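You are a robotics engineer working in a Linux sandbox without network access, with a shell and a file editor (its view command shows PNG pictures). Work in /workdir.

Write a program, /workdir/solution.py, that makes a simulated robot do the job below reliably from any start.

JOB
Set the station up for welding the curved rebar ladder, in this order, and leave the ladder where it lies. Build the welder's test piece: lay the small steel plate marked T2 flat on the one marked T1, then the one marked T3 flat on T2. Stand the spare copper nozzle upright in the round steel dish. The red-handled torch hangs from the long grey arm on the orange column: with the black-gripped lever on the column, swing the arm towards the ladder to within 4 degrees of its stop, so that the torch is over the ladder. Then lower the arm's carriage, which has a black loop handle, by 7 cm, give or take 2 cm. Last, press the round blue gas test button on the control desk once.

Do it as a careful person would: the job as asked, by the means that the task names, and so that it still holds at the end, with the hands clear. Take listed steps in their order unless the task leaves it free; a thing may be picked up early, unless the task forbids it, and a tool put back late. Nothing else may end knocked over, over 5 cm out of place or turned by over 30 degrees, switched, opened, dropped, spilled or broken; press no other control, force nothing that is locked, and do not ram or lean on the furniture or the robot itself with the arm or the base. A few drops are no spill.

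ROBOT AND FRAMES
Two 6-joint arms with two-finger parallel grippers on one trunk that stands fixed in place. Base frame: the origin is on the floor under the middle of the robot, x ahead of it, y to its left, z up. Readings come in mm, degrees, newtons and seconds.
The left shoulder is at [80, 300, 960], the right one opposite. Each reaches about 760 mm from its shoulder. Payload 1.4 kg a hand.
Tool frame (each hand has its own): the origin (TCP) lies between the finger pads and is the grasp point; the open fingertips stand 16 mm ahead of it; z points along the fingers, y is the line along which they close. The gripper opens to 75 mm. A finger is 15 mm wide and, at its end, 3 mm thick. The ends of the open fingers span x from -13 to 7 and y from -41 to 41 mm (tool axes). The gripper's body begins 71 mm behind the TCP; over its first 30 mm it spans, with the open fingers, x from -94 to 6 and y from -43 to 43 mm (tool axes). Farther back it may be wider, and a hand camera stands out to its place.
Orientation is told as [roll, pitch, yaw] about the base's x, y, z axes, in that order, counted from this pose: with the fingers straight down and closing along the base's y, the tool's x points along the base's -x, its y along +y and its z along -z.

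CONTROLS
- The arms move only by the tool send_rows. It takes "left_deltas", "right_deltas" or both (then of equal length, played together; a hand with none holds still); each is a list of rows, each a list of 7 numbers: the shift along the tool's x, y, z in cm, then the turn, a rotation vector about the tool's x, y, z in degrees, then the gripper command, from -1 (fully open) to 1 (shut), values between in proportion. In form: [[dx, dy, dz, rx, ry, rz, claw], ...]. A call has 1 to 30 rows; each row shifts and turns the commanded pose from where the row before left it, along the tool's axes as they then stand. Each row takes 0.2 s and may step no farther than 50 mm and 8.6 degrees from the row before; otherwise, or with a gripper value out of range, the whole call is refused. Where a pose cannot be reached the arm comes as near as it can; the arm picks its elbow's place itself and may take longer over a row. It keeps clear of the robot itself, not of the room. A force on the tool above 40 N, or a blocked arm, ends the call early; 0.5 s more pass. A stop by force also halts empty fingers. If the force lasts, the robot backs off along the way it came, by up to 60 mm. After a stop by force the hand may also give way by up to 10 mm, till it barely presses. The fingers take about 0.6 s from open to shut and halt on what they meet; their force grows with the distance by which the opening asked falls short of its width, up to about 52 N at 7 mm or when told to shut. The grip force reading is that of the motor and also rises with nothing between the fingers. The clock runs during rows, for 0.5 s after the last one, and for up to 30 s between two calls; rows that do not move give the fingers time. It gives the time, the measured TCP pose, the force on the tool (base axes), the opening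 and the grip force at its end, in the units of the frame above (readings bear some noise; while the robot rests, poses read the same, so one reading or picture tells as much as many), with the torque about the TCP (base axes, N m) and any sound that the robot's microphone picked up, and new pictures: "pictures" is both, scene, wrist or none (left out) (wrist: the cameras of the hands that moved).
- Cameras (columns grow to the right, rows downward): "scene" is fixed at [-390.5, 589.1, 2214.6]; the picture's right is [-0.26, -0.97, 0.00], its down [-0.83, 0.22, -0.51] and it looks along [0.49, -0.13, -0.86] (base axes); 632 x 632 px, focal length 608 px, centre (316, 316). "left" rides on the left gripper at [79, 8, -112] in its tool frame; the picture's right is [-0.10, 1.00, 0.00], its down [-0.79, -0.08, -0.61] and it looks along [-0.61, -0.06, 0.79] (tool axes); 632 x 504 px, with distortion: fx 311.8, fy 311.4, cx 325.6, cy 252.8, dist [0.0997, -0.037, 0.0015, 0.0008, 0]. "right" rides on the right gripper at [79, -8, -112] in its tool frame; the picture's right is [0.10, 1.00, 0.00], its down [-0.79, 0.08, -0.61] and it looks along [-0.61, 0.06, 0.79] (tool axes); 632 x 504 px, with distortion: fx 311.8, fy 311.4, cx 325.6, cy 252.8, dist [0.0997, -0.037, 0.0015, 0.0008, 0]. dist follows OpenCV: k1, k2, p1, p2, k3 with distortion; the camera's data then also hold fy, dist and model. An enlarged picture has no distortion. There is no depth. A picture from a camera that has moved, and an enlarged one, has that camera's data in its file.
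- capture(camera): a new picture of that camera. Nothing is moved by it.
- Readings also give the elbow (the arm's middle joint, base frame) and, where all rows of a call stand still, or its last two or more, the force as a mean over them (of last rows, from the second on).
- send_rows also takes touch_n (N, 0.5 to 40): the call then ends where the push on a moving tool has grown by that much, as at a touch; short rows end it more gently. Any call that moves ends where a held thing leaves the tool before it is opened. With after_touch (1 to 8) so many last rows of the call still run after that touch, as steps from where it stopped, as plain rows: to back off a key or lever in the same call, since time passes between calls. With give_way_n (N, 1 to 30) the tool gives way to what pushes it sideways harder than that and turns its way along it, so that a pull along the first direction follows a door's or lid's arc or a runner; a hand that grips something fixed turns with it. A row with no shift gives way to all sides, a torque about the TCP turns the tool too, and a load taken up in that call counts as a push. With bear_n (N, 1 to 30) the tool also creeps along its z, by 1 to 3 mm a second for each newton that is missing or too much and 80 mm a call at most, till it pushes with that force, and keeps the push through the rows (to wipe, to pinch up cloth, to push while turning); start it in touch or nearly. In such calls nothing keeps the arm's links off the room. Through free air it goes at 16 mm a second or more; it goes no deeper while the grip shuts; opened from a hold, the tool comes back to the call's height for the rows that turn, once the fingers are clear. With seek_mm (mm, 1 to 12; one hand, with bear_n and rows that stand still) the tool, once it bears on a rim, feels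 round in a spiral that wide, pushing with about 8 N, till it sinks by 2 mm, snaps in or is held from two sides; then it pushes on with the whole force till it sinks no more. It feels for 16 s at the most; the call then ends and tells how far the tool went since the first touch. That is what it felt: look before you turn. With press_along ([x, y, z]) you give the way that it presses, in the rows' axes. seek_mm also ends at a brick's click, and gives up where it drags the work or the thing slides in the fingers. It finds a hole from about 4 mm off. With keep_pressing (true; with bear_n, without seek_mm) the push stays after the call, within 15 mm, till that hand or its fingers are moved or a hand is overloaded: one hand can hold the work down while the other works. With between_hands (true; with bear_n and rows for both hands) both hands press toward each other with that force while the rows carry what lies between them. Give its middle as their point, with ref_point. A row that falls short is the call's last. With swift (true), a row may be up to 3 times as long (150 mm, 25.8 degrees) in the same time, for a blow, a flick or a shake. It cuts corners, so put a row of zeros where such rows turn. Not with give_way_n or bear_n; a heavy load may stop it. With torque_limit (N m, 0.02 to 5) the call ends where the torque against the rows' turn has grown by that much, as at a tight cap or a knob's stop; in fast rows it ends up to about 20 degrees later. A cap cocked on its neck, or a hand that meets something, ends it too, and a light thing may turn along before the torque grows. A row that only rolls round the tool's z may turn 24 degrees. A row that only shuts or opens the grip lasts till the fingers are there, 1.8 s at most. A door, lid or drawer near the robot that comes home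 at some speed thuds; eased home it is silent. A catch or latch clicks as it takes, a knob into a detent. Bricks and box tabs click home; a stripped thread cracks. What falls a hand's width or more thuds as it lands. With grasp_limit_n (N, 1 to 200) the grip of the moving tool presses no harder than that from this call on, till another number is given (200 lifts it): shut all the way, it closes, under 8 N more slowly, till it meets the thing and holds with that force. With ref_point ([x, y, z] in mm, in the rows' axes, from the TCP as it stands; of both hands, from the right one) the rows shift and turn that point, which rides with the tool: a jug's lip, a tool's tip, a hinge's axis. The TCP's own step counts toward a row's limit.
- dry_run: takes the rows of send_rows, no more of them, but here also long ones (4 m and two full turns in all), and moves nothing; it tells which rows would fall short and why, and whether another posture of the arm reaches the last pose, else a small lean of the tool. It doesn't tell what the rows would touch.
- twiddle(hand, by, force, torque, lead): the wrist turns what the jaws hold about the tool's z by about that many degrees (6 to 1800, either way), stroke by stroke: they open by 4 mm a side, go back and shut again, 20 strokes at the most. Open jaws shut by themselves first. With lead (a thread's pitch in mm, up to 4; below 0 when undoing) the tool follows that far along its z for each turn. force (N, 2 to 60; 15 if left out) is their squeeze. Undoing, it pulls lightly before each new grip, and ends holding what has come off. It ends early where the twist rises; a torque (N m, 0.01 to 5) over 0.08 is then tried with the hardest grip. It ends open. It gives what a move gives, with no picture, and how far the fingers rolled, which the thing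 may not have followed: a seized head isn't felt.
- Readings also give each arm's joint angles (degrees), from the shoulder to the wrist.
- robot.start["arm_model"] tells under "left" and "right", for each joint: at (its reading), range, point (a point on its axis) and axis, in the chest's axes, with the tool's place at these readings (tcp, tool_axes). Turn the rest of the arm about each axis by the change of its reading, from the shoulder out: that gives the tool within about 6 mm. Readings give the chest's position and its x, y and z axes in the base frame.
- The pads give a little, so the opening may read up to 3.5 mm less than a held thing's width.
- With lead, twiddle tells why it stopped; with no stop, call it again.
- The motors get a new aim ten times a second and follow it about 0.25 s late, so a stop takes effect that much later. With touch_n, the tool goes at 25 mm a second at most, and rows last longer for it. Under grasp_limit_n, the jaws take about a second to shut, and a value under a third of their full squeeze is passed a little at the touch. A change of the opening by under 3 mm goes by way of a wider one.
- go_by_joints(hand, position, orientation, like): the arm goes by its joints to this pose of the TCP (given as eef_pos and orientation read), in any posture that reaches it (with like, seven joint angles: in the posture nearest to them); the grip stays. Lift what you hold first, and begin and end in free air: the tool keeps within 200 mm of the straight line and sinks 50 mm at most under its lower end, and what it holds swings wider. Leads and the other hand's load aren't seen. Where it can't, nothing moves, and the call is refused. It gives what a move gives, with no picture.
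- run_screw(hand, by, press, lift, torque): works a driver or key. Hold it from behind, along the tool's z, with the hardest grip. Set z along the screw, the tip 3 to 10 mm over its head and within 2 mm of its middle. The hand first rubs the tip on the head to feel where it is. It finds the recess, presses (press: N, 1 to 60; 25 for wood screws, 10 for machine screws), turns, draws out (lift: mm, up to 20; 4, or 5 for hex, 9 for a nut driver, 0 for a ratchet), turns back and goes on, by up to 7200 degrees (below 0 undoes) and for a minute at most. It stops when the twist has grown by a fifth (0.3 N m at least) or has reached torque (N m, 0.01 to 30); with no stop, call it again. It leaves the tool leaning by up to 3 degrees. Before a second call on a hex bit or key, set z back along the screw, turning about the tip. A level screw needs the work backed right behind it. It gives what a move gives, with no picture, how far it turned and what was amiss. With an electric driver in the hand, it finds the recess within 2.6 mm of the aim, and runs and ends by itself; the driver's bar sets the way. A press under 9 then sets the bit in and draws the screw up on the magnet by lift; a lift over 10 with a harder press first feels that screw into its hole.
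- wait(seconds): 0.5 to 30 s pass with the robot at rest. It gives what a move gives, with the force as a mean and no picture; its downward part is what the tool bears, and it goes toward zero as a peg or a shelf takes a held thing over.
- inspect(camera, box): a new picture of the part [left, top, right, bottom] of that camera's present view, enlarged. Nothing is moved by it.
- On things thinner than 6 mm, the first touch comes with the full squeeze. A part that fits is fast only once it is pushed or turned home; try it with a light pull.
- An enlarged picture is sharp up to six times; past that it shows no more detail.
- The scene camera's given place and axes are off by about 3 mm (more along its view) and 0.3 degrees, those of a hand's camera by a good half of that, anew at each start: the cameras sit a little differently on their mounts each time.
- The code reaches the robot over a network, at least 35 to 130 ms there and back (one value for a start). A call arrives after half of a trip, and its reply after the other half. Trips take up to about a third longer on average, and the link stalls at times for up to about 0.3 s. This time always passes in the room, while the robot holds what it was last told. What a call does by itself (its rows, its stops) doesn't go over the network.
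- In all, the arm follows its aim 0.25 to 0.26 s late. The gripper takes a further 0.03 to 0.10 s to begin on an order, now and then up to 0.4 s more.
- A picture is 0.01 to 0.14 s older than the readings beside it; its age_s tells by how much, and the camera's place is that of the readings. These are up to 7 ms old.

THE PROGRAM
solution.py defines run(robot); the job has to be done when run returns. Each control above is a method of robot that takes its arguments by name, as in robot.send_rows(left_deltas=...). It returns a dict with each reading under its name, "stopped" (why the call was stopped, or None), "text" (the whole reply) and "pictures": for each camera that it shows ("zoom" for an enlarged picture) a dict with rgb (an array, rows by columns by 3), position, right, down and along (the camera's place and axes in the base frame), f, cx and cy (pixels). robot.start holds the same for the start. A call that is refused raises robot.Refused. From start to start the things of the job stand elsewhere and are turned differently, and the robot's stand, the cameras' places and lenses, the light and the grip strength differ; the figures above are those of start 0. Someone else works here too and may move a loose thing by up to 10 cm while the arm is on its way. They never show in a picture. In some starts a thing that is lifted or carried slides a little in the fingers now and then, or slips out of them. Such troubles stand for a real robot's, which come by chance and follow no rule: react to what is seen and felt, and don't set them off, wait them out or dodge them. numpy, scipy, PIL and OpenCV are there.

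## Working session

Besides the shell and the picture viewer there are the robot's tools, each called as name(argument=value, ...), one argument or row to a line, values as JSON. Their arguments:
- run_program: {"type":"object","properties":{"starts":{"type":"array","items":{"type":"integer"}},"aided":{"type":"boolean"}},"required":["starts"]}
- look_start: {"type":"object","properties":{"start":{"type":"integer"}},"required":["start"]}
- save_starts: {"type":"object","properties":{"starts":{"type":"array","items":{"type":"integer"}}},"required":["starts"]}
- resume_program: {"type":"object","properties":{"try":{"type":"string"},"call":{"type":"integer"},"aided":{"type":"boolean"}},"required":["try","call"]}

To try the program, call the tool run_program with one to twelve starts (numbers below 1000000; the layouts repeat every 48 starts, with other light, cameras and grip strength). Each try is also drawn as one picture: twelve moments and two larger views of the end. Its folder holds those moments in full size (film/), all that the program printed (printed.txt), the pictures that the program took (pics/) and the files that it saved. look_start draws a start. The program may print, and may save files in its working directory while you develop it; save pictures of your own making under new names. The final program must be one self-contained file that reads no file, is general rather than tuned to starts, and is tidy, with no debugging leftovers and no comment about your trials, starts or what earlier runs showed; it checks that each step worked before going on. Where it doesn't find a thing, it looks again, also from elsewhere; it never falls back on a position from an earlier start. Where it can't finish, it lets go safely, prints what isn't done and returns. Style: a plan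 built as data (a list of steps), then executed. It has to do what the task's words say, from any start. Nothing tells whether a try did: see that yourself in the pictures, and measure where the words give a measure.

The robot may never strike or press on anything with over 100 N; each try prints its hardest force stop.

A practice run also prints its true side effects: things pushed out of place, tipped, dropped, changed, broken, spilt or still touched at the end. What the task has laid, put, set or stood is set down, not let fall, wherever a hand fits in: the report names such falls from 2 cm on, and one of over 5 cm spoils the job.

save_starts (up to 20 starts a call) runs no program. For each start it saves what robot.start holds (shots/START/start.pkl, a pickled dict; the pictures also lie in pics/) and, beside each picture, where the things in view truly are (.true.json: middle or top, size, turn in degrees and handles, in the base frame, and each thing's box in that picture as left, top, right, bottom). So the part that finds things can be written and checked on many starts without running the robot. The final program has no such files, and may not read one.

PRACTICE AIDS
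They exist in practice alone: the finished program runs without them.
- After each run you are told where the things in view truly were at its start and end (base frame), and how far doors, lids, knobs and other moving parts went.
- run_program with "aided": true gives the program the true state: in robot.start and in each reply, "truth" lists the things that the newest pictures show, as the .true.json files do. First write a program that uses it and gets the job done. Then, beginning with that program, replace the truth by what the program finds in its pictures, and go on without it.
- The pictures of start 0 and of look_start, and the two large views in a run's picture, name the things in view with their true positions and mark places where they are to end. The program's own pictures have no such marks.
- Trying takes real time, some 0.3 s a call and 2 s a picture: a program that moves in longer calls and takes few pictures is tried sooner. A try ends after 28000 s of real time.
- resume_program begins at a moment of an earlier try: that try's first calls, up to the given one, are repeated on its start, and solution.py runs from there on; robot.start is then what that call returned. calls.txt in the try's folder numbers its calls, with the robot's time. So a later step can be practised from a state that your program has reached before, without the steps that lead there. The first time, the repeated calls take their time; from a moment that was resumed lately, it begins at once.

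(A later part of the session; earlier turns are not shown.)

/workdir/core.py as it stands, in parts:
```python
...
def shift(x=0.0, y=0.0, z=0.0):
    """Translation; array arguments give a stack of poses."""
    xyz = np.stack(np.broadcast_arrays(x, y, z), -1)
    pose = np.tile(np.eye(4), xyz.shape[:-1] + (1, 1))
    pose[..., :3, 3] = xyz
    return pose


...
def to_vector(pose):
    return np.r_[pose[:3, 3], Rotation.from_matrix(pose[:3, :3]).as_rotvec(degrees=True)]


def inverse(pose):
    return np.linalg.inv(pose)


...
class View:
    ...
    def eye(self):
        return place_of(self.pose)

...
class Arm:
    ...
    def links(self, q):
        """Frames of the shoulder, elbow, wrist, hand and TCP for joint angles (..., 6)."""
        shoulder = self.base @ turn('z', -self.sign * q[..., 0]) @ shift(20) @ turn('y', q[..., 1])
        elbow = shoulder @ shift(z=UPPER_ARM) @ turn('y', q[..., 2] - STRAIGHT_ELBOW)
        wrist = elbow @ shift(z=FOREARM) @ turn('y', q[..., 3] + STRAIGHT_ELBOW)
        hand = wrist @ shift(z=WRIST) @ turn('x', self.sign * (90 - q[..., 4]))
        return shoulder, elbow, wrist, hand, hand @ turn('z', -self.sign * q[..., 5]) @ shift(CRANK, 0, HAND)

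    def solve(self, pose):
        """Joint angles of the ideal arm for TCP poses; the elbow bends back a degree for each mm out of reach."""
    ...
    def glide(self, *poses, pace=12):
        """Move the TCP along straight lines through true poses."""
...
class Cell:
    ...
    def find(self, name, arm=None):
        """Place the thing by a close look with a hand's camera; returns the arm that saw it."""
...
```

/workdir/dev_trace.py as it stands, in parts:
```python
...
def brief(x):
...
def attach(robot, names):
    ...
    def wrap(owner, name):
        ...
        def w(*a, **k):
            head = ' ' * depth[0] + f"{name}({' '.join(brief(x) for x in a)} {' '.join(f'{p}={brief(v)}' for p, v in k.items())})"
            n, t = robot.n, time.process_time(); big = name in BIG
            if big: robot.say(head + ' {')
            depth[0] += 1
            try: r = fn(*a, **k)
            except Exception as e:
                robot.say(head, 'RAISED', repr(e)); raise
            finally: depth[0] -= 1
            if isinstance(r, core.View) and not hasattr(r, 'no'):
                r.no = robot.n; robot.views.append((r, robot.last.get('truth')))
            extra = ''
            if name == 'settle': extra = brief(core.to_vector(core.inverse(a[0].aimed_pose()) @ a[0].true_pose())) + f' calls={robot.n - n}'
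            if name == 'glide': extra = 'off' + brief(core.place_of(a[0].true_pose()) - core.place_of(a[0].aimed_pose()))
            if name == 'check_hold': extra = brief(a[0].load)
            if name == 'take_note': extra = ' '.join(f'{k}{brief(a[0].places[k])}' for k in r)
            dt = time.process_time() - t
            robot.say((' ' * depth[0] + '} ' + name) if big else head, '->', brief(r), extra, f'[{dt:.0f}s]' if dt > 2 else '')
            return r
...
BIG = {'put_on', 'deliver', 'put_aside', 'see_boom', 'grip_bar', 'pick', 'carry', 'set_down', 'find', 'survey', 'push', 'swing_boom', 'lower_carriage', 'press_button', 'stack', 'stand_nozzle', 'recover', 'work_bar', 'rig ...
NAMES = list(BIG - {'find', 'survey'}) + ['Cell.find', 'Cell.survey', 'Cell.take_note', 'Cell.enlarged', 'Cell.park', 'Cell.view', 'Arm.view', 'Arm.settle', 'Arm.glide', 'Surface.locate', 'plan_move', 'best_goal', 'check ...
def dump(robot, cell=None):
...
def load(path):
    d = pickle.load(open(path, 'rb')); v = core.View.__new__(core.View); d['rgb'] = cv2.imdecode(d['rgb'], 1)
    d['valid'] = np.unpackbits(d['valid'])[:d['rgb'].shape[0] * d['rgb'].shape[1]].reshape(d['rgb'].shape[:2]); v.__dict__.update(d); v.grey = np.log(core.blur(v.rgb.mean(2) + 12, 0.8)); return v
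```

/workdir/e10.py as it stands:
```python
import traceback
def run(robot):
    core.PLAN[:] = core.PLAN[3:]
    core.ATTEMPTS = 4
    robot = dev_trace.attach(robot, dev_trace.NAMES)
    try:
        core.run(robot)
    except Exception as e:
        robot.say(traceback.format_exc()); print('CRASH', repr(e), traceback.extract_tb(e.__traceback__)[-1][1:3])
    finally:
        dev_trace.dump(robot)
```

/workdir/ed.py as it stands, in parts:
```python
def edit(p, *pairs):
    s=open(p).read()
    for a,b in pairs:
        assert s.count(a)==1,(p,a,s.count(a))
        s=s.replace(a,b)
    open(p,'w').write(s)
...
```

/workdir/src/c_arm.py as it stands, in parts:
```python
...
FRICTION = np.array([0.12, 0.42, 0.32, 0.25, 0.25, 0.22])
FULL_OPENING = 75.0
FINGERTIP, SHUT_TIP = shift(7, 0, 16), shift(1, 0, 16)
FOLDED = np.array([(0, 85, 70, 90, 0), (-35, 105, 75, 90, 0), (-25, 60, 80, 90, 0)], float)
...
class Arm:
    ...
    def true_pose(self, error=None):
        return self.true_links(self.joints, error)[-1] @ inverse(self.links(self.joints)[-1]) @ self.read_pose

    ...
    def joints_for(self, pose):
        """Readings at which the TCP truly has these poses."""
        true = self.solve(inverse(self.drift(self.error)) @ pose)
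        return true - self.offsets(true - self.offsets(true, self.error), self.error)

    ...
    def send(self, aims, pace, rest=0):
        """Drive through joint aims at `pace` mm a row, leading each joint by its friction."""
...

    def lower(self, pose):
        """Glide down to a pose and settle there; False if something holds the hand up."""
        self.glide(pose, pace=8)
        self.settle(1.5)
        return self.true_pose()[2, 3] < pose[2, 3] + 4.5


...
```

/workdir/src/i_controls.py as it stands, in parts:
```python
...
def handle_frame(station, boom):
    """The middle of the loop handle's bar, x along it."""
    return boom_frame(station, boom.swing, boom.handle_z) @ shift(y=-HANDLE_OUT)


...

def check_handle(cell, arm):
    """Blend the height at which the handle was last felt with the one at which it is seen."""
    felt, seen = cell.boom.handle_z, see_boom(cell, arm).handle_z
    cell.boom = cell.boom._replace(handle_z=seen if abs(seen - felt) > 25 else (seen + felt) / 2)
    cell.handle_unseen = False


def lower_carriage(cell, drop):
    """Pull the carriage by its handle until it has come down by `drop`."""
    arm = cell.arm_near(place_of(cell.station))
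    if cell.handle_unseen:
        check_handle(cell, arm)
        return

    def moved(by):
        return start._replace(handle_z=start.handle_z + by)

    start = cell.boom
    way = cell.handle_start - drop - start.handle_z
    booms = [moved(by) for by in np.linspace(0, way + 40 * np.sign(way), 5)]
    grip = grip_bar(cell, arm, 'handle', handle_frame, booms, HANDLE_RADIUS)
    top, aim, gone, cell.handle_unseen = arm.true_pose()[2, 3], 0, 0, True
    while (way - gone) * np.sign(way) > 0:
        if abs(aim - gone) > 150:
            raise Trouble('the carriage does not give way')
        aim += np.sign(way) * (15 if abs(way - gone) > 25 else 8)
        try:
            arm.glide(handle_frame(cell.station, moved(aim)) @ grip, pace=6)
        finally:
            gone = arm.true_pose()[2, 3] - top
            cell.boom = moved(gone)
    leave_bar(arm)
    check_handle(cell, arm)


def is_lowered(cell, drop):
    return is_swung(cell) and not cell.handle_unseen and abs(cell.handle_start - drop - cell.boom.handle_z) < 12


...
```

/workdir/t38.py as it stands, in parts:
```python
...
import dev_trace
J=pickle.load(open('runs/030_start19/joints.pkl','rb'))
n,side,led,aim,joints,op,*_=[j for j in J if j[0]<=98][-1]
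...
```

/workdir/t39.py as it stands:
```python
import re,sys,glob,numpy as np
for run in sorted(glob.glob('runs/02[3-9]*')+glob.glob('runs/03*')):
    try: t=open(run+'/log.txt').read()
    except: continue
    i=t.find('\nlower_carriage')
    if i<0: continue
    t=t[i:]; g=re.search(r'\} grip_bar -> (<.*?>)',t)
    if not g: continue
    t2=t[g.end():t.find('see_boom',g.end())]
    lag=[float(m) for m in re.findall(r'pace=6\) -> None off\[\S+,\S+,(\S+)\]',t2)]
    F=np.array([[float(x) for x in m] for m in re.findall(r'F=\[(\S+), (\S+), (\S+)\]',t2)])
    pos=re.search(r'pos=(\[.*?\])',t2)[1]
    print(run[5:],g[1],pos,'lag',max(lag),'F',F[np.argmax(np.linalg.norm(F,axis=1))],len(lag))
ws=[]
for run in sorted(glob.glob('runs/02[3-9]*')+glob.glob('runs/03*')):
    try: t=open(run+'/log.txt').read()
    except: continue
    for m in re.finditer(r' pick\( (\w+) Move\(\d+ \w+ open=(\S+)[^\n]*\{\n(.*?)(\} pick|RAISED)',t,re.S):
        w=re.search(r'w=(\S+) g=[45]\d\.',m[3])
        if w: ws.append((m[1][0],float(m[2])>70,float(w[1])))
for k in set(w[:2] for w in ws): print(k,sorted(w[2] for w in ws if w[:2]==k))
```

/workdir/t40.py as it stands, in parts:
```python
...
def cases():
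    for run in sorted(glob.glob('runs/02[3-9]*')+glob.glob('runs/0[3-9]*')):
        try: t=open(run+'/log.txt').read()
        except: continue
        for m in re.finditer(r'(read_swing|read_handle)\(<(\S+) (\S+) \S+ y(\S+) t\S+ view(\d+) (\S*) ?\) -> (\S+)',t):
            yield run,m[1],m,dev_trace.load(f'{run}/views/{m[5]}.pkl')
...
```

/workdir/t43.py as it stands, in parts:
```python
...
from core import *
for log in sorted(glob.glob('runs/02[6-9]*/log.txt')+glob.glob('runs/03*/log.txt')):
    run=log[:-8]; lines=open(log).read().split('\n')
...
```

```bash
cd /workdir && cat src/b_station.py; cat runs/035_start39/printed.txt; grep -n "" runs/035_start39/calls.txt | tail -150 | cut -c1-220 | head -120
```

```text
# ---------------------------------------------------------------- the station
# Its frame: origin on the floor under the column, x across the table away from its front edge.

TABLE_Z, DESK_Z, BUTTON_Z = 900.0, 920.0, 935.0
TABLE_FRONT, TABLE_CORNER, TABLE_BACK, TABLE_RIGHT, TABLE_LEFT = 28.0, 312.0, 620.0, -1440.0, -289.0
TABLE_X, TABLE_Y = (TABLE_FRONT, TABLE_BACK), (TABLE_RIGHT, TABLE_LEFT)
DESK_X, DESK_Y = (-674.0, -110.0), (-284.0, -105.0)
GAS_BUTTON = (-254, -234, BUTTON_Z)

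# What the station looks like: colour, weight and the points that show it.
LANDMARKS = [
    ('green', 6, [(-162, -234, 932)]),
    ('blue', 5, [(-254, -234, 932), (-254, -144, 938)]),
    ('red', 3, [(-530, -144, 938), (-620, -228, 962)]),
    ('yellow', 1, [(-620 + 22 * c, -228 + 22 * s, DESK_Z) for c, s in ((1, 0), (0, 1), (-1, 0), (0, -1))]),
    ('black', 2, [(-162, -144, 932), (-346, -144, 932), (-438, -144, 932), (-438, -234, 930)]),
    ('pale', 0.4, [(x, y, DESK_Z) for x in (-208, -300, -392, -484, -570) for y in (-200, -250)]),
    ('orange', 0.5, np.r_[line((0, 0, 650), (0, 0, 950), 5), line((-320, -82, 1020), (-650, -82, 1020), 5),
                          line((330, -90, 1030), (520, -140, 1030), 5)]),
    ('black', 0.5, line((590, -1260, TABLE_Z), (610, -1390, TABLE_Z), 4)),
    ('edge', 0.3, np.r_[line((TABLE_FRONT, -330, TABLE_Z), (TABLE_FRONT, -1400, TABLE_Z), 24),
                        line((70, TABLE_LEFT, TABLE_Z), (330, TABLE_LEFT, TABLE_Z), 6),
                        line((70, TABLE_RIGHT, TABLE_Z), (290, TABLE_RIGHT, TABLE_Z), 6),
                        line((-140, -284, DESK_Z), (-650, -284, DESK_Z), 10),
                        line((-114, -90, DESK_Z), (-114, -270, DESK_Z), 5)]),
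]


def find_station(views):
    """The station's pose that best explains the views, or None if none stands out."""
    cell, span = 10, 240
    maps = [colour_maps(view) for view in views]
    x, y = np.meshgrid(*[np.arange(-span, span) * cell] * 2, indexing='ij')
    marks, layers = [], {}
    for colour, weight, points in LANDMARKS:
        for point in points:
            key = colour, round(point[2] / 10) * 10
            if key not in layers:
                plane = np.dstack([x, y, np.full(x.shape, key[1])])
                layers[key] = np.max([view.sample(cv2.dilate(blur(m[colour], 0.8), np.ones((3, 3))), plane)
                                      for view, m in zip(views, maps)], 0)
            marks.append((weight, point, layers[key]))
    reach, found = 130, []
    for yaw in np.arange(-180, 180, 1.5):
        total = np.zeros((2 * reach, 2 * reach), np.float32)
        for weight, point, layer in marks:
            i, j = np.round(apply(turn('z', yaw), [point])[0, :2] / cell).astype(int) + span - reach
            part = layer[max(i, 0):i + 2 * reach, max(j, 0):j + 2 * reach]
            total[max(-i, 0):, max(-j, 0):][:part.shape[0], :part.shape[1]] += weight * part
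        i, j = np.unravel_index(total.argmax(), total.shape)
        found.append((total[i, j], (i - reach) * cell, (j - reach) * cell, yaw))
    score, *best = max(found)
    rival = max(f[0] for f in found if abs(wrap(f[3] - best[2])) > 20)
    if score < rival + 4:
        return None

    for sigma in (2.5, 1.2):
        soft = [{colour: blur(image, sigma) for colour, image in m.items()} for m in maps]

        def misfit(p):
            pose = flat(p[0], p[1], 0, p[2])
            return -sum(weight * view.sample(m[colour], apply(pose, points)).sum()
                        for view, m in zip(views, soft) for colour, weight, points in LANDMARKS)

        simplex = np.r_[[best], best + np.diag([6, 6, 0.6])]
        best = minimize(misfit, best, method='Nelder-Mead', options=dict(initial_simplex=simplex, xatol=0.02)).x
    return flat(best[0], best[1], 0, best[2])
lay plate T2 on T1: T2 has slipped out of the fingers
lay plate T2 on T1: the right arm was stopped: stopped in row 1 (right hand): the held thing left the tool; the commanded pose is now the measured one
lay plate T2 on T1: T2 is no longer where it was
lower the carriage: the left arm was stopped: stopped in row 3 (left hand): the force on the tool passed its limit at 40 N (the readings are from after the stop); the commanded pose is now the measured one
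lower the carriage: the left arm was stopped: stopped in row 3 (left hand): the force on the tool passed its limit at 40 N (the readings are from after the stop); the commanded pose is now the measured one
lower the carriage: the left arm was stopped: stopped in row 2 (left hand): the force on the tool passed its limit at 40 N (the readings are from after the stop); the commanded pose is now the measured one
lower the carriage: the left arm was stopped: stopped in row 3 (left hand): the force on the tool passed its limit at 40 N (the readings are from after the stop); the commanded pose is now the measured one
lower the carriage: the left arm was stopped: stopped in row 3 (left hand): the force on the tool passed its limit at 40 N (the readings are from after the stop); the commanded pose is now the measured one
lower the carriage: the left arm was stopped: stopped in row 2 (left hand): the force on the tool passed its limit at 40 N (the readings are from after the stop); the commanded pose is now the measured one
not done: lower the carriage
not done: press the gas test button
212:212 413.3 s go_by_joints
213:213 414.1 s send_rows
214:214 415.5 s send_rows
215:215 417.3 s send_rows
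216:216 419.4 s send_rows
217:217 426.2 s send_rows
218:218 432.8 s send_rows
219:219 435.8 s send_rows
220:220 435.9 s capture
221:221 437.8 s send_rows
222:222 437.9 s capture
223:223 445.0 s send_rows
224:224 447.2 s send_rows
225:225 447.3 s capture
226:226 454.5 s send_rows
227:227 454.6 s capture
228:228 461.6 s send_rows
229:229 465.0 s send_rows
230:230 465.8 s send_rows
231:231 466.6 s send_rows
232:232 468.2 s send_rows
233:233 469.0 s send_rows
234:234 469.8 s send_rows
235:235 471.2 s send_rows
236:236 472.2 s send_rows
237:237 473.6 s send_rows
238:238 474.9 s send_rows
239:239 476.1 s send_rows
240:240 477.2 s send_rows
241:241 478.3 s send_rows
242:242 479.1 s go_by_joints
243:243 479.9 s send_rows
244:244 481.1 s send_rows
245:245 482.9 s send_rows
246:246 484.5 s send_rows
247:247 491.3 s send_rows
248:248 497.9 s send_rows
249:249 500.9 s send_rows
250:250 501.0 s capture
251:251 502.9 s send_rows
252:252 503.0 s capture
253:253 510.0 s send_rows
254:254 512.2 s send_rows
255:255 512.3 s capture
256:256 519.3 s send_rows
257:257 519.4 s capture
258:258 526.3 s send_rows
259:259 529.7 s send_rows
260:260 531.3 s send_rows
261:261 532.1 s send_rows
262:262 533.5 s send_rows
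263:263 534.5 s send_rows
264:264 535.9 s send_rows
265:265 537.1 s send_rows
266:266 538.3 s send_rows
267:267 539.2 s send_rows
268:268 540.0 s go_by_joints
269:269 540.8 s send_rows
270:270 542.2 s send_rows
271:271 544.0 s send_rows
272:272 545.4 s send_rows
273:273 552.4 s send_rows
274:274 559.0 s send_rows
275:275 562.0 s send_rows
276:276 562.1 s capture
277:277 564.1 s send_rows
278:278 564.1 s capture
279:279 571.1 s send_rows
280:280 573.4 s send_rows
281:281 573.5 s capture
282:282 580.4 s send_rows
283:283 580.5 s capture
284:284 587.5 s send_rows
285:285 590.9 s send_rows
286:286 592.5 s send_rows
287:287 593.3 s send_rows
288:288 594.7 s send_rows
289:289 595.5 s send_rows
290:290 596.9 s send_rows
291:291 598.0 s send_rows
292:292 599.4 s send_rows
293:293 600.2 s go_by_joints
294:294 601.0 s send_rows
295:295 602.4 s send_rows
296:296 604.2 s send_rows
297:297 606.2 s send_rows
298:298 613.0 s send_rows
299:299 619.6 s send_rows
300:300 622.6 s send_rows
301:301 622.7 s capture
302:302 624.6 s send_rows
303:303 624.7 s capture
304:304 631.7 s send_rows
305:305 634.0 s send_rows
306:306 634.1 s capture
307:307 641.3 s send_rows
308:308 641.4 s capture
309:309 648.3 s send_rows
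310:310 651.7 s send_rows
311:311 653.3 s send_rows
312:312 654.1 s send_rows
313:313 655.5 s send_rows
314:314 656.3 s send_rows
315:315 657.7 s send_rows
316:316 658.9 s send_rows
317:317 660.1 s send_rows
318:318 661.3 s send_rows
319:319 662.1 s go_by_joints
320:320 662.9 s send_rows
321:321 664.3 s send_rows
322:322 666.1 s send_rows
323:323 667.7 s send_rows
324:324 674.6 s send_rows
325:325 681.1 s send_rows
326:326 684.1 s send_rows
327:327 684.2 s capture
328:328 686.1 s send_rows
329:329 686.2 s capture
330:330 693.2 s send_rows
331:331 695.5 s send_rows
```

```bash
cd /workdir && python3 t39.py | head -50; awk '/^lower_carriage/{f=1} f' runs/036_start39/log.txt | cut -c1-170 | sed 's/left joints allow.*//' | grep -v 'locate\|view' | head -90
```

```text
023_start1 <25.0 4.0 -0.0 y-180 t90.0> [437.7, 680.4, 1264.0] lag 94.3 F [11.2 10.1 13.2] 13
023_start10 <25.0 4.0 -0.0 y-180 t90.0> [424.4, 678.7, 1271.3] lag 90.3 F [ 4.   6.9 15.1] 13
023_start11 <1.0 3.9 -0.0 y-15 t90.0> [702.7, 112.9, 1261.3] lag 79.3 F [22.7 -5.7 12.9] 12
023_start12 <25.0 4.0 -0.0 y-180 t90.0> [242.4, 764.5, 1266.8] lag 105.4 F [ 5.3 19.3 14. ] 14
023_start18 <25.0 4.0 -0.0 y-180 t90.0> [445.7, 671.9, 1256.9] lag 92.5 F [ 8.7  8.6 12.5] 13
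023_start8 <25.0 4.0 -0.0 y-180 t90.0> [434.4, 663.8, 1263.7] lag 87.5 F [ 9.4  9.  12.1] 12
027_start18 <25.0 4.0 -0.0 y-180 t90.0> [449.3, 671.4, 1257.1] lag 88.9 F [10.8  9.3 15.2] 12
027_start27 <25.0 4.0 -0.0 y-180 t90.0> [449.7, 674.0, 1253.0] lag 90.7 F [ 7.4  9.9 13.7] 12
027_start28 <25.0 4.0 -0.0 y-180 t90.0> [259.4, 672.9, 1253.0] lag 83.1 F [ 4.8 18.8 15. ] 12
029_start13 <1.0 3.9 -0.0 y-15 t90.0> [699.2, 107.2, 1259.3] lag 77.9 F [22.  -5.9 13.8] 12
029_start14 <25.0 4.0 -0.0 y-180 t90.0> [430.0, 666.1, 1271.4] lag 91.2 F [ 1.4  5.2 15.8] 13
029_start2 <25.0 4.0 -0.0 y-180 t90.0> [262.5, 776.8, 1244.9] lag 92.2 F [ 9.2 24.1 14.2] 13
029_start27 <25.0 4.0 -0.0 y-180 t90.0> [450.6, 673.6, 1253.0] lag 88.7 F [ 6.3  7.9 13.6] 12
029_start4 <25.0 4.0 -0.0 y-180 t90.0> [390.5, 716.5, 1261.4] lag 101.3 F [ 8.  10.7 13.6] 14
029_start5 <1.0 3.9 -0.0 y-15 t90.0> [683.4, 115.5, 1282.7] lag 67.9 F [23.1 -4.1 14. ] 11
030_start15 <-25.0 4.0 -0.0 y0 t90.0> [691.0, 129.9, 1255.2] lag 90.9 F [19.4 -4.1 13.4] 13
030_start16 <0.0 4.0 -0.0 y0 t90.0> [694.9, 182.0, 1271.4] lag 86.0 F [21.4 -4.  12.3] 13
030_start17 <25.0 4.0 -0.0 y-180 t90.0> [249.3, 771.3, 1258.6] lag 97.1 F [ 5.2 19.4 14.5] 13
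030_start19 <-24.0 3.9 -0.0 y-15 t90.0> [695.5, 131.0, 1251.1] lag 51.4 F [29.3 -7.5 12.7] 5
030_start20 <25.0 4.0 -0.0 y-180 t90.0> [398.1, 716.9, 1259.2] lag 94.0 F [ 9.1 11.9 12.7] 13
030_start21 <25.0 4.0 -0.0 y0 t90.0> [242.8, 762.7, 1259.5] lag 104.7 F [ 8.5 18.6 14.6] 13
031_start19 <-24.0 3.9 -0.0 y-15 t90.0> [695.6, 127.2, 1251.4] lag 67.0 F [30.4 -7.8 13.2] 11
031_start22 <25.0 4.0 -0.0 y-180 t90.0> [397.2, 717.6, 1253.4] lag 104.4 F [ 8.3 13.4 15. ] 14
031_start23 <25.0 4.0 -0.0 y0 t90.0> [603.2, 619.6, 1241.4] lag 79.2 F [16.9 10.7 12.7] 12
031_start24 <25.0 4.0 -0.0 y-180 t90.0> [397.3, 725.3, 1260.2] lag 98.7 F [ 8.4 13.2 14. ] 13
031_start25 <0.0 4.0 -0.0 y0 t90.0> [715.7, 188.5, 1248.6] lag 76.2 F [23.2 -2.9 12. ] 12
031_start26 <25.0 4.0 -0.0 y-180 t90.0> [229.1, 763.7, 1280.7] lag 89.7 F [ 6.5 21.5 15.4] 12
032_start28 <25.0 4.0 -0.0 y-180 t90.0> [259.9, 672.4, 1253.0] lag 86.3 F [ 5.  16.6 14.9] 12
032_start29 <25.0 4.0 -0.0 y-180 t90.0> [253.9, 769.4, 1248.8] lag 94.3 F [ 6.9 20.5 15.4] 13
032_start30 <25.0 4.0 -0.0 y-180 t90.0> [222.1, 760.6, 1285.1] lag 101.4 F [ 5.4 22.7 16. ] 13
032_start31 <1.0 3.9 -0.0 y-15 t90.0> [701.5, 111.0, 1257.4] lag 67.0 F [27.4 -7.4 12.5] 11
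032_start32 <25.0 4.0 -0.0 y-180 t90.0> [435.0, 669.1, 1271.5] lag 86.3 F [11.7  9.8 11.4] 13
032_start33 <25.0 4.0 -0.0 y-180 t90.0> [431.6, 669.9, 1264.4] lag 91.9 F [ 5.9  7.8 15.1] 13
032_start34 <25.0 4.0 -0.0 y-180 t90.0> [406.8, 659.7, 1288.0] lag 76.2 F [ 9.4 13.7 15.6] 12
032_start35 <25.0 4.0 -0.0 y-180 t90.0> [442.3, 665.0, 1260.6] lag 90.1 F [ 9.4  7.1 12.5] 12
034_start102 <25.0 4.0 -0.0 y-180 t90.0> [256.8, 763.3, 1243.6] lag 96.9 F [ 6.4 20.6 14.8] 13
034_start103 <25.0 4.0 -0.0 y-180 t90.0> [412.6, 724.3, 1249.2] lag 95.4 F [ 5.5 10.5 16. ] 13
036_start39 <-24.0 3.9 -0.0 y-15 t90.0> [736.5, 238.5, 1247.3] lag 32.3 F [22.7 -1.2  9.9] 2
('T', True) [68.9, 68.9, 69.1, 69.1, 69.1, 69.1, 69.2, 69.3, 69.3, 69.3, 69.3, 69.4, 69.4, 69.4, 69.4, 69.4, 69.4, 69.4, 69.5, 69.5, 69.5, 69.5, 69.5, 69.5, 69.5, 69.6, 69.7, 69.7]
('n', False) [20.7, 20.9, 21.1, 21.1, 21.1, 21.2, 21.2, 21.3, 21.3, 21.3, 21.4, 21.4, 21.4, 21.4, 21.5, 21.5, 21.5, 21.5, 21.5, 21.6, 21.6, 21.6, 21.6, 21.8, 22.1, 22.1, 22.4, 22.4, 22.4, 22.6, 22.6, 22.7, 22.7, 22.7, 22.7, 22.8, 22.8, 22.9, 23.0, 23.0, 23.0, 23.1, 23.2, 23.2, 23.4, 26.1]
('T', False) [43.8, 43.9, 43.9, 44.0, 44.0, 44.0, 44.0, 44.0, 44.0, 44.1, 44.1, 44.1, 44.1, 44.1, 44.1, 44.1, 44.1, 44.1, 44.1, 44.2, 44.2, 44.2, 44.2, 44.2, 44.2, 44.2, 44.3, 44.3, 44.3, 44.3, 44.3, 44.3, 44.3, 44.3, 44.3, 44.3, 44.3, 44.3, 44.3, 44.3, 44.4, 44.4, 44.4, 44.4, 44.4, 44.4, 44.4, 44.4, 44.4, 44.4, 44.4, 44.4, 44.4, 44.5, 44.5, 44.5, 44.5, 44.6, 44.6, 44.8]
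lower_carriage( 70 ) {
 grip_bar( left handle handle_frame [[0 1250.56] [0 1223.06] [0 1195.56] [0 1168.06] [0 1140.56]] 9.00 ) {
#72 t=148.9 left rows=30 pos=[667.5, 167.8, 1218.4] F=[-0.7, -0.9, -1.8] w=75.0 g=0.0 stop=None  
#73 t=152.3 left rows=14 pos=[686.1, 225.7, 1238.2] F=[-1.8, -0.1, -2.7] w=75.0 g=0.1 stop=None  
#74 t=153.2 left rows=1 pos=[684.9, 225.1, 1240.8] F=[-4.0, 1.4, -4.3] w=75.0 g=0.1 stop=None  
  settle(left 4 ) -> None [2.3,2.7,1.4,-0.3,0.1,-0.1] calls=1 
#75 t=154.8 left rows=5 pos=[733.4, 237.6, 1252.1] F=[-10.6, 0.9, -4.0] w=75.0 g=0.1 stop=None  
  glide(left <732.7 254.5 1250.6 y-77 t90.0> ) -> None off[-3.4,-1.1,7.8] 
#76 t=155.7 left rows=1 pos=[736.2, 238.4, 1243.7] F=[4.2, -1.4, 3.1] w=75.0 g=0.0 stop=None  
  settle(left 3 ) -> None [0.1,0.6,-0.6,-0.2,0.0,0.1] calls=1 
#77 t=157.1 left rows=2 pos=[737.4, 238.9, 1247.1] F=[-5.5, 0.8, 0.3] w=16.1 g=54.2 stop=None  
#78 t=157.9 left rows=1 pos=[737.7, 239.0, 1246.9] F=[-13.6, 1.8, -3.9] w=16.0 g=53.9 stop=None  
 } grip_bar -> <-24.0 3.9 -0.0 y-15 t90.0>  
#79 t=159.3 left rows=4 pos=[736.5, 238.5, 1247.3] F=[15.1, -1.9, 6.6] w=16.1 g=53.9 stop=None  
 glide(left <732.7 254.5 1235.6 y-77 t90.0> pace=6) -> None off[-1.1,-0.1,18.0] 
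#80 t=160.5 left rows=3 pos=[736.1, 237.3, 1246.6] F=[22.7, -1.2, 9.9] w=16.2 g=54.4 stop=None  
 glide(left <732.7 254.5 1220.6 y-77 t90.0> pace=6) -> None off[-2.2,-1.2,32.3] 
#81 t=161.9 left rows=3 pos=[737.0, 235.8, 1244.1] F=[-0.3, 1.2, -1.5] w=16.1 g=53.8 stop=stopped in row 3 (left hand): the force on the tool passed its limit at 40 N (th
#82 go_by_joints {'hand': 'left', 'position': [737.0, 235.8, 1244.1], 'orientation': [-98.2, -3.7, 103.1], 'like': [6.4, 39.8, 0.0, 52.6, -11.0, 108.8, 83.5]}
 glide(left <732.7 254.5 1205.6 y-77 t90.0> pace=6) RAISED Trouble('the left arm was stopped: stopped in row 3 (left hand): the force on the tool passed its limit at 40 N
lower_carriage( 70 ) RAISED Trouble('the left arm was stopped: stopped in row 3 (left hand): the force on the tool passed its limit at 40 N (the readings are from after t
recover( ) {
#83 t=163.5 left rows=1 pos=[737.1, 237.0, 1244.0] F=[-1.2, -0.4, 0.9] w=16.1 g=54.4 stop=None  
#84 t=164.7 left rows=2 pos=[737.0, 236.9, 1244.5] F=[-1.5, 0.4, -0.6] w=59.7 g=0.1 stop=None  
#85 t=166.5 left rows=6 pos=[685.5, 227.2, 1230.4] F=[6.7, -0.1, 1.5] w=59.7 g=0.0 stop=None  
 glide(left <730.8 252.9 1250.7 y-78 t80.3> <677.6 242.5 1241.4 y-78 t80.3> ) -> None off[1.7,0.2,-3.9] 
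#86 t=168.1 left rows=2 pos=[686.0, 227.2, 1229.8] F=[-0.6, 0.0, -0.6] w=75.0 g=0.0 stop=None  
} recover -> None  
lower_carriage( 70 ) {
 see_boom( left ) {
  park( right ) -> None  
#87 t=174.9 left rows=30 pos=[653.6, 216.7, 1155.5] F=[-4.0, 1.1, -3.1] w=75.0 g=0.0 stop=None  
#88 t=181.5 left rows=30 pos=[596.7, 225.1, 1152.9] F=[2.2, -0.7, 0.9] w=75.0 g=0.0 stop=None  
#89 t=184.6 left rows=12 pos=[576.2, 216.0, 1157.8] F=[3.4, -2.4, 1.9] w=75.0 g=0.0 stop=None  
#90 capture {'camera': 'left'}
#91 t=186.6 left rows=4 pos=[531.7, 223.6, 1204.0] F=[-2.2, 2.8, -3.8] w=75.0 g=0.1 stop=None  
#92 capture {'camera': 'left'}
  park( right ) -> None  
#93 t=193.9 left rows=30 pos=[563.1, 236.9, 1209.2] F=[5.3, -1.5, 4.2] w=75.0 g=0.0 stop=None  
#94 t=196.2 left rows=8 pos=[563.8, 236.9, 1218.3] F=[4.0, -1.5, 2.6] w=75.0 g=0.0 stop=None  
#95 capture {'camera': 'left'}
#96 t=203.3 left rows=30 pos=[542.4, 87.1, 1188.5] F=[-5.1, 7.1, -2.8] w=75.0 g=0.2 stop=None  
#97 capture {'camera': 'left'}
 } see_boom -> [-0.62 1247.52]  [2s]
} lower_carriage -> None  [2s]
lower_carriage( 70 ) {
 grip_bar( left handle handle_frame [[0 1247.68] [0 1220.90] [0 1194.12] [0 1167.34] [0 1140.56]] 9.00 ) {
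#98 t=210.5 left rows=30 pos=[666.6, 169.1, 1219.4] F=[-1.3, -0.4, -2.5] w=75.0 g=0.0 stop=None  
#99 t=213.8 left rows=14 pos=[685.5, 226.0, 1235.4] F=[2.4, -0.4, -0.8] w=75.0 g=0.0 stop=None  
#100 t=214.7 left rows=1 pos=[684.7, 226.3, 1238.2] F=[-1.6, 0.2, -4.0] w=75.0 g=0.1 stop=None  
  settle(left 4 ) -> None [1.2,2.1,1.3,-0.4,-0.1,0.2] calls=1 
#101 t=216.3 left rows=5 pos=[733.6, 239.6, 1247.7] F=[-10.9, 1.1, -4.9] w=75.0 g=0.0 stop=None  
  glide(left <732.7 254.5 1247.7 y-77 t90.0> ) -> None off[-3.4,0.7,6.7] 
#102 t=217.1 left rows=1 pos=[735.2, 239.2, 1245.9] F=[-4.7, -0.1, -1.1] w=75.0 g=0.0 stop=None  
#103 t=217.9 left rows=1 pos=[736.4, 239.0, 1239.9] F=[3.5, -0.4, 3.0] w=75.0 g=0.0 stop=None  
  settle(left 3 ) -> None [-0.3,1.1,-0.6,-0.2,0.1,-0.1] calls=2 
#104 t=219.2 left rows=2 pos=[737.1, 238.9, 1244.1] F=[1.7, -0.3, 1.0] w=15.7 g=53.8 stop=None  
#105 t=220.0 left rows=1 pos=[737.6, 238.9, 1244.0] F=[-9.1, 0.2, -3.6] w=15.7 g=54.4 stop=None  
 } grip_bar -> <-24.0 3.9 -0.0 y-15 t90.0>  
#106 t=221.4 left rows=4 pos=[737.2, 237.4, 1243.7] F=[8.2, -1.6, 4.2] w=15.7 g=54.2 stop=None  
 glide(left <732.7 254.5 1232.7 y-77 t90.0> pace=6) -> None off[-0.6,-1.4,17.7] 
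#107 t=222.7 left rows=3 pos=[736.7, 236.2, 1243.3] F=[18.1, -1.2, 7.5] w=15.8 g=54.0 stop=None  
 glide(left <732.7 254.5 1217.7 y-77 t90.0> pace=6) -> None off[-1.7,-2.6,32.3] 
#108 t=223.8 left rows=3 pos=[736.4, 236.1, 1241.5] F=[25.9, -1.7, 12.9] w=16.4 g=54.0 stop=None  
 glide(left <732.7 254.5 1202.7 y-77 t90.0> pace=6) -> None off[-2.5,-2.6,45.5] 
#109 t=225.1 left rows=3 pos=[736.6, 235.8, 1231.2] F=[27.5, -2.9, 12.3] w=16.5 g=53.3 stop=None  
 glide(left <732.7 254.5 1187.7 y-77 t90.0> pace=6) -> None off[-2.6,-2.8,50.1] 
#110 t=226.3 left rows=3 pos=[736.3, 235.7, 1220.1] F=[27.7, -1.9, 11.7] w=16.5 g=54.1 stop=None  
 glide(left <732.7 254.5 1172.7 y-77 t90.0> pace=6) -> None off[-3.2,-2.9,54.0] 
#111 t=227.4 left rows=3 pos=[736.4, 235.5, 1210.7] F=[27.9, -2.8, 12.1] w=16.5 g=53.7 stop=None  
 glide(left <732.7 254.5 1157.7 y-77 t90.0> pace=6) -> None off[-3.3,-3.0,59.6] 
#112 t=228.7 left rows=3 pos=[736.1, 235.5, 1198.1] F=[27.3, -2.6, 12.8] w=16.5 g=53.8 stop=None  
 glide(left <732.7 254.5 1142.7 y-77 t90.0> pace=6) -> None off[-3.8,-3.0,62.0] 
#113 t=229.6 left rows=2 pos=[736.1, 235.5, 1192.3] F=[28.7, -2.8, 13.2] w=16.5 g=53.8 stop=None  
 glide(left <732.7 254.5 1134.7 y-77 t90.0> pace=6) -> None off[-3.9,-3.0,64.2] 
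#114 t=230.6 left rows=2 pos=[736.1, 235.5, 1185.2] F=[27.3, -2.0, 12.4] w=16.5 g=53.9 stop=None  
 glide(left <732.7 254.5 1126.7 y-77 t90.0> pace=6) -> None off[-4.0,-2.9,65.1] 
#115 t=231.6 left rows=2 pos=[736.1, 235.4, 1179.2] F=[29.8, -2.3, 13.3] w=16.5 g=54.2 stop=None  
 glide(left <732.7 254.5 1118.7 y-77 t90.0> pace=6) -> None off[-4.1,-3.0,67.1] 
#116 t=232.6 left rows=2 pos=[736.1, 235.1, 1173.7] F=[27.2, -2.2, 14.9] w=16.5 g=54.5 stop=None  
 glide(left <732.7 254.5 1110.7 y-77 t90.0> pace=6) -> None off[-4.2,-3.3,69.6] 
#117 t=234.8 left rows=8 pos=[736.3, 235.9, 1176.5] F=[13.1, -1.1, 2.7] w=15.9 g=53.8 stop=None  
#118 t=236.7 left rows=2 pos=[736.5, 235.9, 1176.9] F=[0.9, 0.2, 0.6] w=74.7 g=0.1 stop=None  
#119 t=238.2 left rows=5 pos=[686.4, 225.9, 1157.8] F=[9.1, -0.7, -1.4] w=74.7 g=0.1 stop=None  
 glide(left <675.9 241.6 1172.6 y-78 t78.6> ) -> None off[2.8,0.0,-7.4] 
 see_boom( left ) {
  park( right ) -> None  
#120 t=245.0 left rows=30 pos=[669.4, 212.2, 1108.4] F=[1.9, -0.2, -1.6] w=74.7 g=0.1 stop=None  
#121 t=251.7 left rows=30 pos=[604.2, 223.1, 1137.3] F=[-6.1, 1.4, -6.2] w=74.7 g=0.0 stop=None  
#122 t=254.7 left rows=12 pos=[573.8, 216.1, 1162.9] F=[6.7, -1.6, 6.2] w=74.7 g=0.1 stop=None  
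```

```bash
cd /workdir && cat src/e_room.py | head -150; ls runs/036_start39 runs/036_start39/film
```

```text
# ---------------------------------------------------------------- what is in the way

Solid = namedtuple('Solid', 'name frame half rounding')
Boom = namedtuple('Boom', 'swing handle_z')
BOOM_AT_STOP, SWING_RANGE, HANDLE_RANGE = -17.0, (0.0, 32.0), (1158.0, 1268.0)
LEVER_Z, LEVER_GRIP, LEVER_RADIUS = 1036.0, (188.0, 284.0), 13.5
HANDLE_OUT, HANDLE_RADIUS = 191.0, 9.0


def block(name, frame, low, high, rounding=0.0):
    """A box between two corners of a frame; rounded fully, it is a rod or a ball."""
    low, high = np.array(low, float), np.array(high, float)
    return Solid(name, inverse(frame @ shift(*(low + high) / 2)), (high - low) / 2 - rounding, rounding)


def gap(solid, points):
    beyond = abs(apply(solid.frame, points)) - solid.half
    return length(np.maximum(beyond, 0)) + np.minimum(beyond.max(-1), 0) - solid.rounding


def fixed_solids(station):
    robot, box = np.eye(4), station @ flat(249, -142, 0, -21.6)
    return [block('robot', robot, (-80, -437, 0), (177, 437, 862)),
            block('robot', robot, (-85, -35, 800), (-15, 35, 1700), 35),
            block('robot', robot, (15, 255, 800), (105, 345, 985), 45),
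            block('robot', robot, (15, -345, 800), (105, -255, 985), 45),
            block('table', station, (TABLE_FRONT, TABLE_RIGHT, 0), (2000, TABLE_LEFT, TABLE_Z)),
            block('table', station, (TABLE_CORNER, -2000, 0), (2000, -250, TABLE_Z)),
            block('brush', station, (305, -640, TABLE_Z), (420, -360, 942)),
            block('jig', station, (435, -830, TABLE_Z), (620, -725, 960)),
            block('ladder', station, (585, -1800, TABLE_Z), (2000, -250, 945)),
            block('pinch box', box, (-5, -15, 0), (380, 105, 1100)),
            block('hose', station, (150, -200, 0), (270, -60, 1070), 20),
            block('column', station, (-62, -62, 0), (62, 62, 1600), 55),
            block('desk', station, (-674, -284, 0), (-110, -72, DESK_Z)),
            block('knobs', station, (-560, -172, DESK_Z), (-135, -116, 958)),
            block('panel', station, (-674, -105, DESK_Z), (-288, -60, 1065)),
            block('stop', station, (-650, -258, DESK_Z), (-590, -198, 980))]


def boom_frame(station, swing, z=0.0):
    """The frame that turns with the torch arm: x along it, the lever and the handle towards -y."""
    return station @ flat(0, 0, z, BOOM_AT_STOP + swing)


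def boom_solids(station, swing, handle_z):
    hub, carriage = boom_frame(station, swing, LEVER_Z), boom_frame(station, swing, handle_z)
    return [block('lever', hub, (-14, -LEVER_GRIP[1], -14), (14, 0, 14), 14),
            block('handle', carriage, (-73, -HANDLE_OUT - 9, -9), (73, -130, 9), 9),
            block('boom', carriage, (-330, -139, -46), (1400, -50, 42)),
            block('feeder', carriage, (-340, -162, 66), (0, 0, 260))]


# ---------------------------------------------------------------- finding a way

class Surroundings:
    """The solids around one arm, and ways between them."""

    def __init__(self, arm, solids, load=()):
        self.arm, self.solids, self.load = arm, solids, np.reshape(load, (-1, 3))

    def clearance(self, q, opening=None, touching=()):
        """Distance from the arm and its load to the nearest solid; the fingers may meet those named."""
        if len(q) > 1000:
            return np.concatenate([self.clearance(q[i:i + 1000], opening, touching) for i in range(0, len(q), 1000)])
        centres, radii = self.arm.spheres(q, self.arm.opening if opening is None else opening, self.load)
        low, high = centres.reshape(-1, 3).min(0), centres.reshape(-1, 3).max(0)
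        nearest = np.full(q.shape[:-1], 100.0)
        for solid in self.solids:
            if gap(solid, [(low + high) / 2])[0] < length(high - low) / 2 + 150:
                gaps = gap(solid, centres) - radii
                if solid.name in touching:
                    gaps = np.where(radii > 0, gaps, 14 + 8 * gaps)
                nearest = np.minimum(nearest, gaps.min(-1))
        return np.where(self.arm.slack(q) >= 0, nearest, -100)

    def leg(self, start, end):
        """Joint angles along one leg: by the joints, or in a straight line when carrying."""
        if len(self.load):
            return self.arm.joints_for(np.array(between(*self.arm.true_links(np.array([start, end]))[-1], 15)))
        return line(start, end, int(abs(end - start).max() / 2.5) + 2)[1:]

    def stations(self, q):
        """Postures near q, higher up or closer in, that a way may pass through."""
        pose = self.arm.true_links(q)[-1]
        inward = place_of(self.arm.base) - place_of(pose)
        inward = inward[:2] / length(inward[:2])
        ups, ins = grid((0, 30, 65) if len(self.load) else (0, 70, 150), (0, 70, 160))
        near = self.arm.joints_for(shift(inward[0] * ins, inward[1] * ins, ups)[1:] @ pose)
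        raised = q - np.outer((3, 6), (0, 1, 0, 0, 0, 0))
        return np.r_[near, raised if len(self.load) else [np.r_[q[0], posture] for posture in FOLDED]]

    def route(self, goal, room):
        """Joint aims to the goal that keep `room` mm clear where they can."""
        if self.arm.slack(goal) < 0:
            raise Trouble(f'the {self.arm.side} hand cannot reach its goal')
        start = np.clip(self.arm.aim, JOINT_LOW + 0.01, JOINT_HIGH - 0.01)
        least = min(room / 2, self.clearance(np.array([start, goal])).min() - 1)

        def cost(a, b):
            way = self.leg(a, b)
            clear = self.clearance(way)
            if clear.min() < least - room / 4:
                return np.inf
            places = place_of(self.arm.true_links(np.r_[[a], way])[-1])
            height = np.maximum(places[1:, 2] - places[0, 2].clip(max=TABLE_Z + 50), 0) if len(self.load) else 0
            steps = length(np.diff(places, axis=0)) + 2 * abs(b - a).max() / len(way)
            risk = 8 * np.maximum(1 - clear / room, 0) + 20 * np.maximum(least - clear, 0)
            return 30 + (steps * (1 + height / 25 + risk)).sum()

        if self.clearance(self.leg(start, goal)).min() > room / 2:
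            return self.leg(start, goal)
        nodes = np.r_[self.stations(start), self.stations(goal)]
        nodes = np.r_[[start, goal], nodes[self.clearance(nodes) > least]]
        total, before, done = np.r_[0, np.full(len(nodes) - 1, np.inf)], {}, np.zeros(len(nodes), bool)
        while not done[1]:
            here = np.where(done, np.inf, total).argmin()
            if done[here] or np.isinf(total[here]):
                raise Trouble(f'there is no clear way for the {self.arm.side} arm')
            done[here] = True
            for there in np.flatnonzero(~done & (total > total[here] + 30) & (total[1] > total[here] + 30)):
                through = total[here] + cost(nodes[here], nodes[there])
                if through < total[there]:
                    total[there], before[there] = through, here
        legs, here = [], 1
        while here:
            legs.insert(0, self.leg(nodes[before[here]], nodes[here]))
            here = before[here]
        return np.concatenate(legs)
runs/036_start39:
calls.txt
film
film.png
joints.pkl
log.txt
pics
printed.txt
solution.py
views

runs/036_start39/film:
00_0s.png
01_24s.png
02_50s.png
03_73s.png
04_91s.png
05_115s.png
06_132s.png
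07_161s.png
08_196s.png
09_235s.png
10_280s.png
11_318s.png
```

```bash
cd /workdir && cat > t44.py <<'E'
import re,glob,pickle,numpy as np,core
from scipy.optimize import least_squares
np.set_printoptions(precision=2,suppress=True,linewidth=160)
arm=core.Arm.__new__(core.Arm); arm.side='left'; arm.sign=1; arm.base=core.shift(60,300,960)
def jac(q):
    p0=arm.links(q)[-1]; ps=arm.links(q+np.eye(6)*0.01)[-1]
    J=[]
    for p in ps:
        v=(p[:3,3]-p0[:3,3])/0.01*180/np.pi/1000
        w=p0[:3,:3]@core.to_vector(core.inverse(p0)@p)[3:]/0.01
        J.append(np.r_[v,w])
    return np.array(J)
S=[]
for run in sorted(glob.glob('runs/02[3-9]*')+glob.glob('runs/03*')):
    try: t=open(run+'/log.txt').read(); js={j[0]:j for j in pickle.load(open(run+'/joints.pkl','rb'))}
    except: continue
    i=t.find('\nlower_carriage')
    if i<0: continue
    for m in re.finditer(r'#(\d+) t=\S+ left rows=\d+ pos=\S+ \S+ \S+ F=\[(\S+), (\S+), (\S+)\][^\n]*stop=None[^\n]*\n glide[^\n]*pace=6',t[i:]):
        n=int(m[1]); 
        if n in js: j=js[n]; S.append((run,np.array([float(x) for x in m.groups()[1:]]),j[2]-j[4],j[4]))
print(len(S))
Js=[jac(s[3]) for s in S]
def res(K):
    out=[]
    for s,J in zip(S,Js):
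        tq=K*np.radians(s[2])+J[:,:3]@s[1]
        tau=np.linalg.lstsq(J[:,3:],-tq,rcond=None)[0]
        out.append(tq+J[:,3:]@tau)
    return np.concatenate(out)
f=least_squares(res,[80,80,80,20,10,10]); print(f.x,np.std(f.fun))
for s,J in list(zip(S,Js))[5::25]:
    tq=f.x*np.radians(s[2]); print(s[0],s[3],s[2],s[1],-np.linalg.solve(J,tq))
E
python3 t44.py
```

```text
478
[48.02 62.66 66.22  6.34 16.54 18.32] 0.27364399187377264
runs/023_start1 [-31.1  15.   94.1 -35.  124.3 -93.6] [0.94 2.24 4.16 6.22 6.91 8.01] [ 7.9  9.6 13.1] [ 9.03 10.79 15.17  0.72  1.96  0.15]
runs/023_start11 [ 20.1  37.2  60.3 -18.4 119.6  85.5] [0.95 0.32 2.7  6.8  3.88 5.77] [22.7 -5.7 12.9] [21.87 -4.88 11.88  2.23  0.38 -0.18]
runs/023_start18 [-29.   16.4  86.5 -23.5 129.1 -97.2] [1.1  1.62 3.41 5.6  5.09 6.44] [ 8.7  8.6 12.5] [ 8.73 10.03 13.35  0.28  1.53  0.3 ]
runs/027_start18 [-28.7  16.8  86.9 -25.3 128.8 -97.8] [0.52 1.49 3.04 6.86 4.91 7.24] [10.8  9.3 15.2] [ 8.07  7.69 10.94  1.3   1.48  0.44]
runs/027_start28 [-48.3 -15.  123.5 -29.8 110.6 -98.6] [1.2  0.33 3.62 9.29 3.24 4.16] [ 6.6 17.2 11.7] [ 3.53 12.79 11.58 -0.1   1.11 -0.23]
runs/029_start14 [-29.   14.   93.7 -34.4 130.  -97.6] [0.77 2.43 4.09 6.02 5.26 7.39] [ 5.3  6.8 12.6] [ 8.93  8.49 15.34  0.47  1.63  0.78]
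runs/029_start27 [-28.7  17.8  88.1 -27.6 129.  -95.9] [0.8  1.88 3.2  7.27 5.27 7.26] [ 4.9  7.5 10.8] [ 7.15  8.02 11.1   1.34  1.52  0.19]
runs/029_start5 [ 21.   32.8  64.1 -21.1 121.3  87.4] [ 0.68 -0.01  2.65  7.21  4.26  4.72] [19.7 -4.6 10.5] [20.85 -5.18 11.6   1.89  0.01 -0.08]
runs/030_start16 [ 17.4  33.2  65.2 -22.1 130.2  85. ] [0.75 0.64 2.95 7.16 5.49 5.23] [20.3 -3.2 11.7] [20.37 -2.95 12.32  2.11  0.32  0.04]
runs/030_start19 [ 19.2  34.1  61.5 -13.8 120.4  80.6] [ 0.77 -0.55  3.18  6.93  3.49  4.62] [29.3 -7.5 12.7] [29.65 -7.31 16.    1.76  1.74  0.2 ]
runs/030_start21 [-73.2  -3.3 107.8 -23.8  91.4  87.9] [ 0.03 -0.02  1.97  6.18 -0.37 -0.75] [ 4.2 10.3  8.8] [ 2.54  7.96  6.22 -0.47  0.14 -0.24]
runs/031_start22 [-37.2  14.   91.2 -26.2 122.8 -96.3] [0.56 1.29 3.5  6.62 3.75 6.25] [ 7.6  9.1 11.7] [ 9.12 10.24 12.78  0.13  1.46  0.8 ]
runs/031_start24 [-38.6  14.1  87.9 -21.  120.  -96.5] [0.44 0.68 2.1  5.54 2.88 4.16] [10.8  9.4  9.1] [5.18 7.05 7.44 0.37 0.97 0.18]
runs/031_start26 [-61.1  -1.9 105.2 -26.6 101.1 -91.7] [ 0.21 -0.63  3.3   5.26  1.74  1.58] [ 5.1 11.7  9.3] [ 6.62 15.36 12.96 -1.38  0.41  0.64]
runs/032_start29 [-58.5   1.5 105.4 -25.8 102.7 -92.1] [0.52 0.16 3.8  7.26 2.78 1.85] [ 5.8 16.2 10.5] [ 5.79 15.61 13.35 -1.49  0.61  0.12]
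runs/032_start31 [ 20.4  37.7  54.8 -11.6 120.1  84.2] [ 0.67 -0.09  1.91  7.15  4.28  4.84] [25.2 -6.5 11.5] [18.11 -3.62  9.35  1.96  0.15 -0.56]
runs/032_start33 [-29.   14.5  88.3 -25.6 130.7 -95.2] [0.48 1.56 3.03 5.36 4.25 6.  ] [ 7.9  6.  10.6] [ 7.56  7.13 11.72  0.48  1.34  0.53]
runs/032_start35 [-28.1  15.9  87.4 -25.1 131.4 -99.1] [0.97 1.04 3.67 5.72 4.86 6.73] [ 7.9  7.5 11.4] [12.6  11.16 14.45  0.37  1.41  1.16]
runs/034_start103 [-37.3  16.7  86.6 -22.6 120.7 -91.4] [0.43 0.3  3.5  6.5  3.76 5.46] [ 8.  10.5 11.3] [13.28 13.4  13.31 -0.29  1.33  1.24]
```

```bash
cd /workdir && cp -r src src_v3 && cat > t45.py <<'E'
from ed import edit
edit('src/c_arm.py',
("""FULL_OPENING = 75.0
""","""SOFTNESS = np.array([1, 1, 1, 6, 6, 6])
FULL_OPENING = 75.0
"""),
("""    def lower(self, pose):""",'''    def strain(self, pose, up):
        """Push straight up or down from a pose: each joint is led by its share of the load, `up` mm in all."""
        q = self.joints_for(pose)
        levers = self.links(q + np.eye(6))[-1][:, 2, 3] - self.links(q)[-1][2, 3]
        self.send([q + up * SOFTNESS * levers / (SOFTNESS @ levers ** 2)], 6)

    def lower(self, pose):'''))
edit('src/i_controls.py',
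("""        check_handle(cell, arm)
        return

""","""        check_handle(cell, arm)
        if is_lowered(cell, drop):
            return

"""),
("if abs(aim - gone) > 150:","if abs(aim - gone) > 260:"),
("arm.glide(handle_frame(cell.station, moved(aim)) @ grip, pace=6)","arm.strain(handle_frame(cell.station, moved(gone)) @ grip, aim - gone)"))
edit('dev_trace.py',("'Arm.glide', ","'Arm.glide', 'Arm.strain', "),("if name == 'glide': extra","if name == 'strain': extra = core.brief_pose(a[0]) if 0 else brief(a[0].true_pose()) + brief(a[0].led - a[0].joints)\n            if name == 'glide': extra"))
E
python3 t45.py && ./mk.sh e10.py
```

```text
(no output)
```

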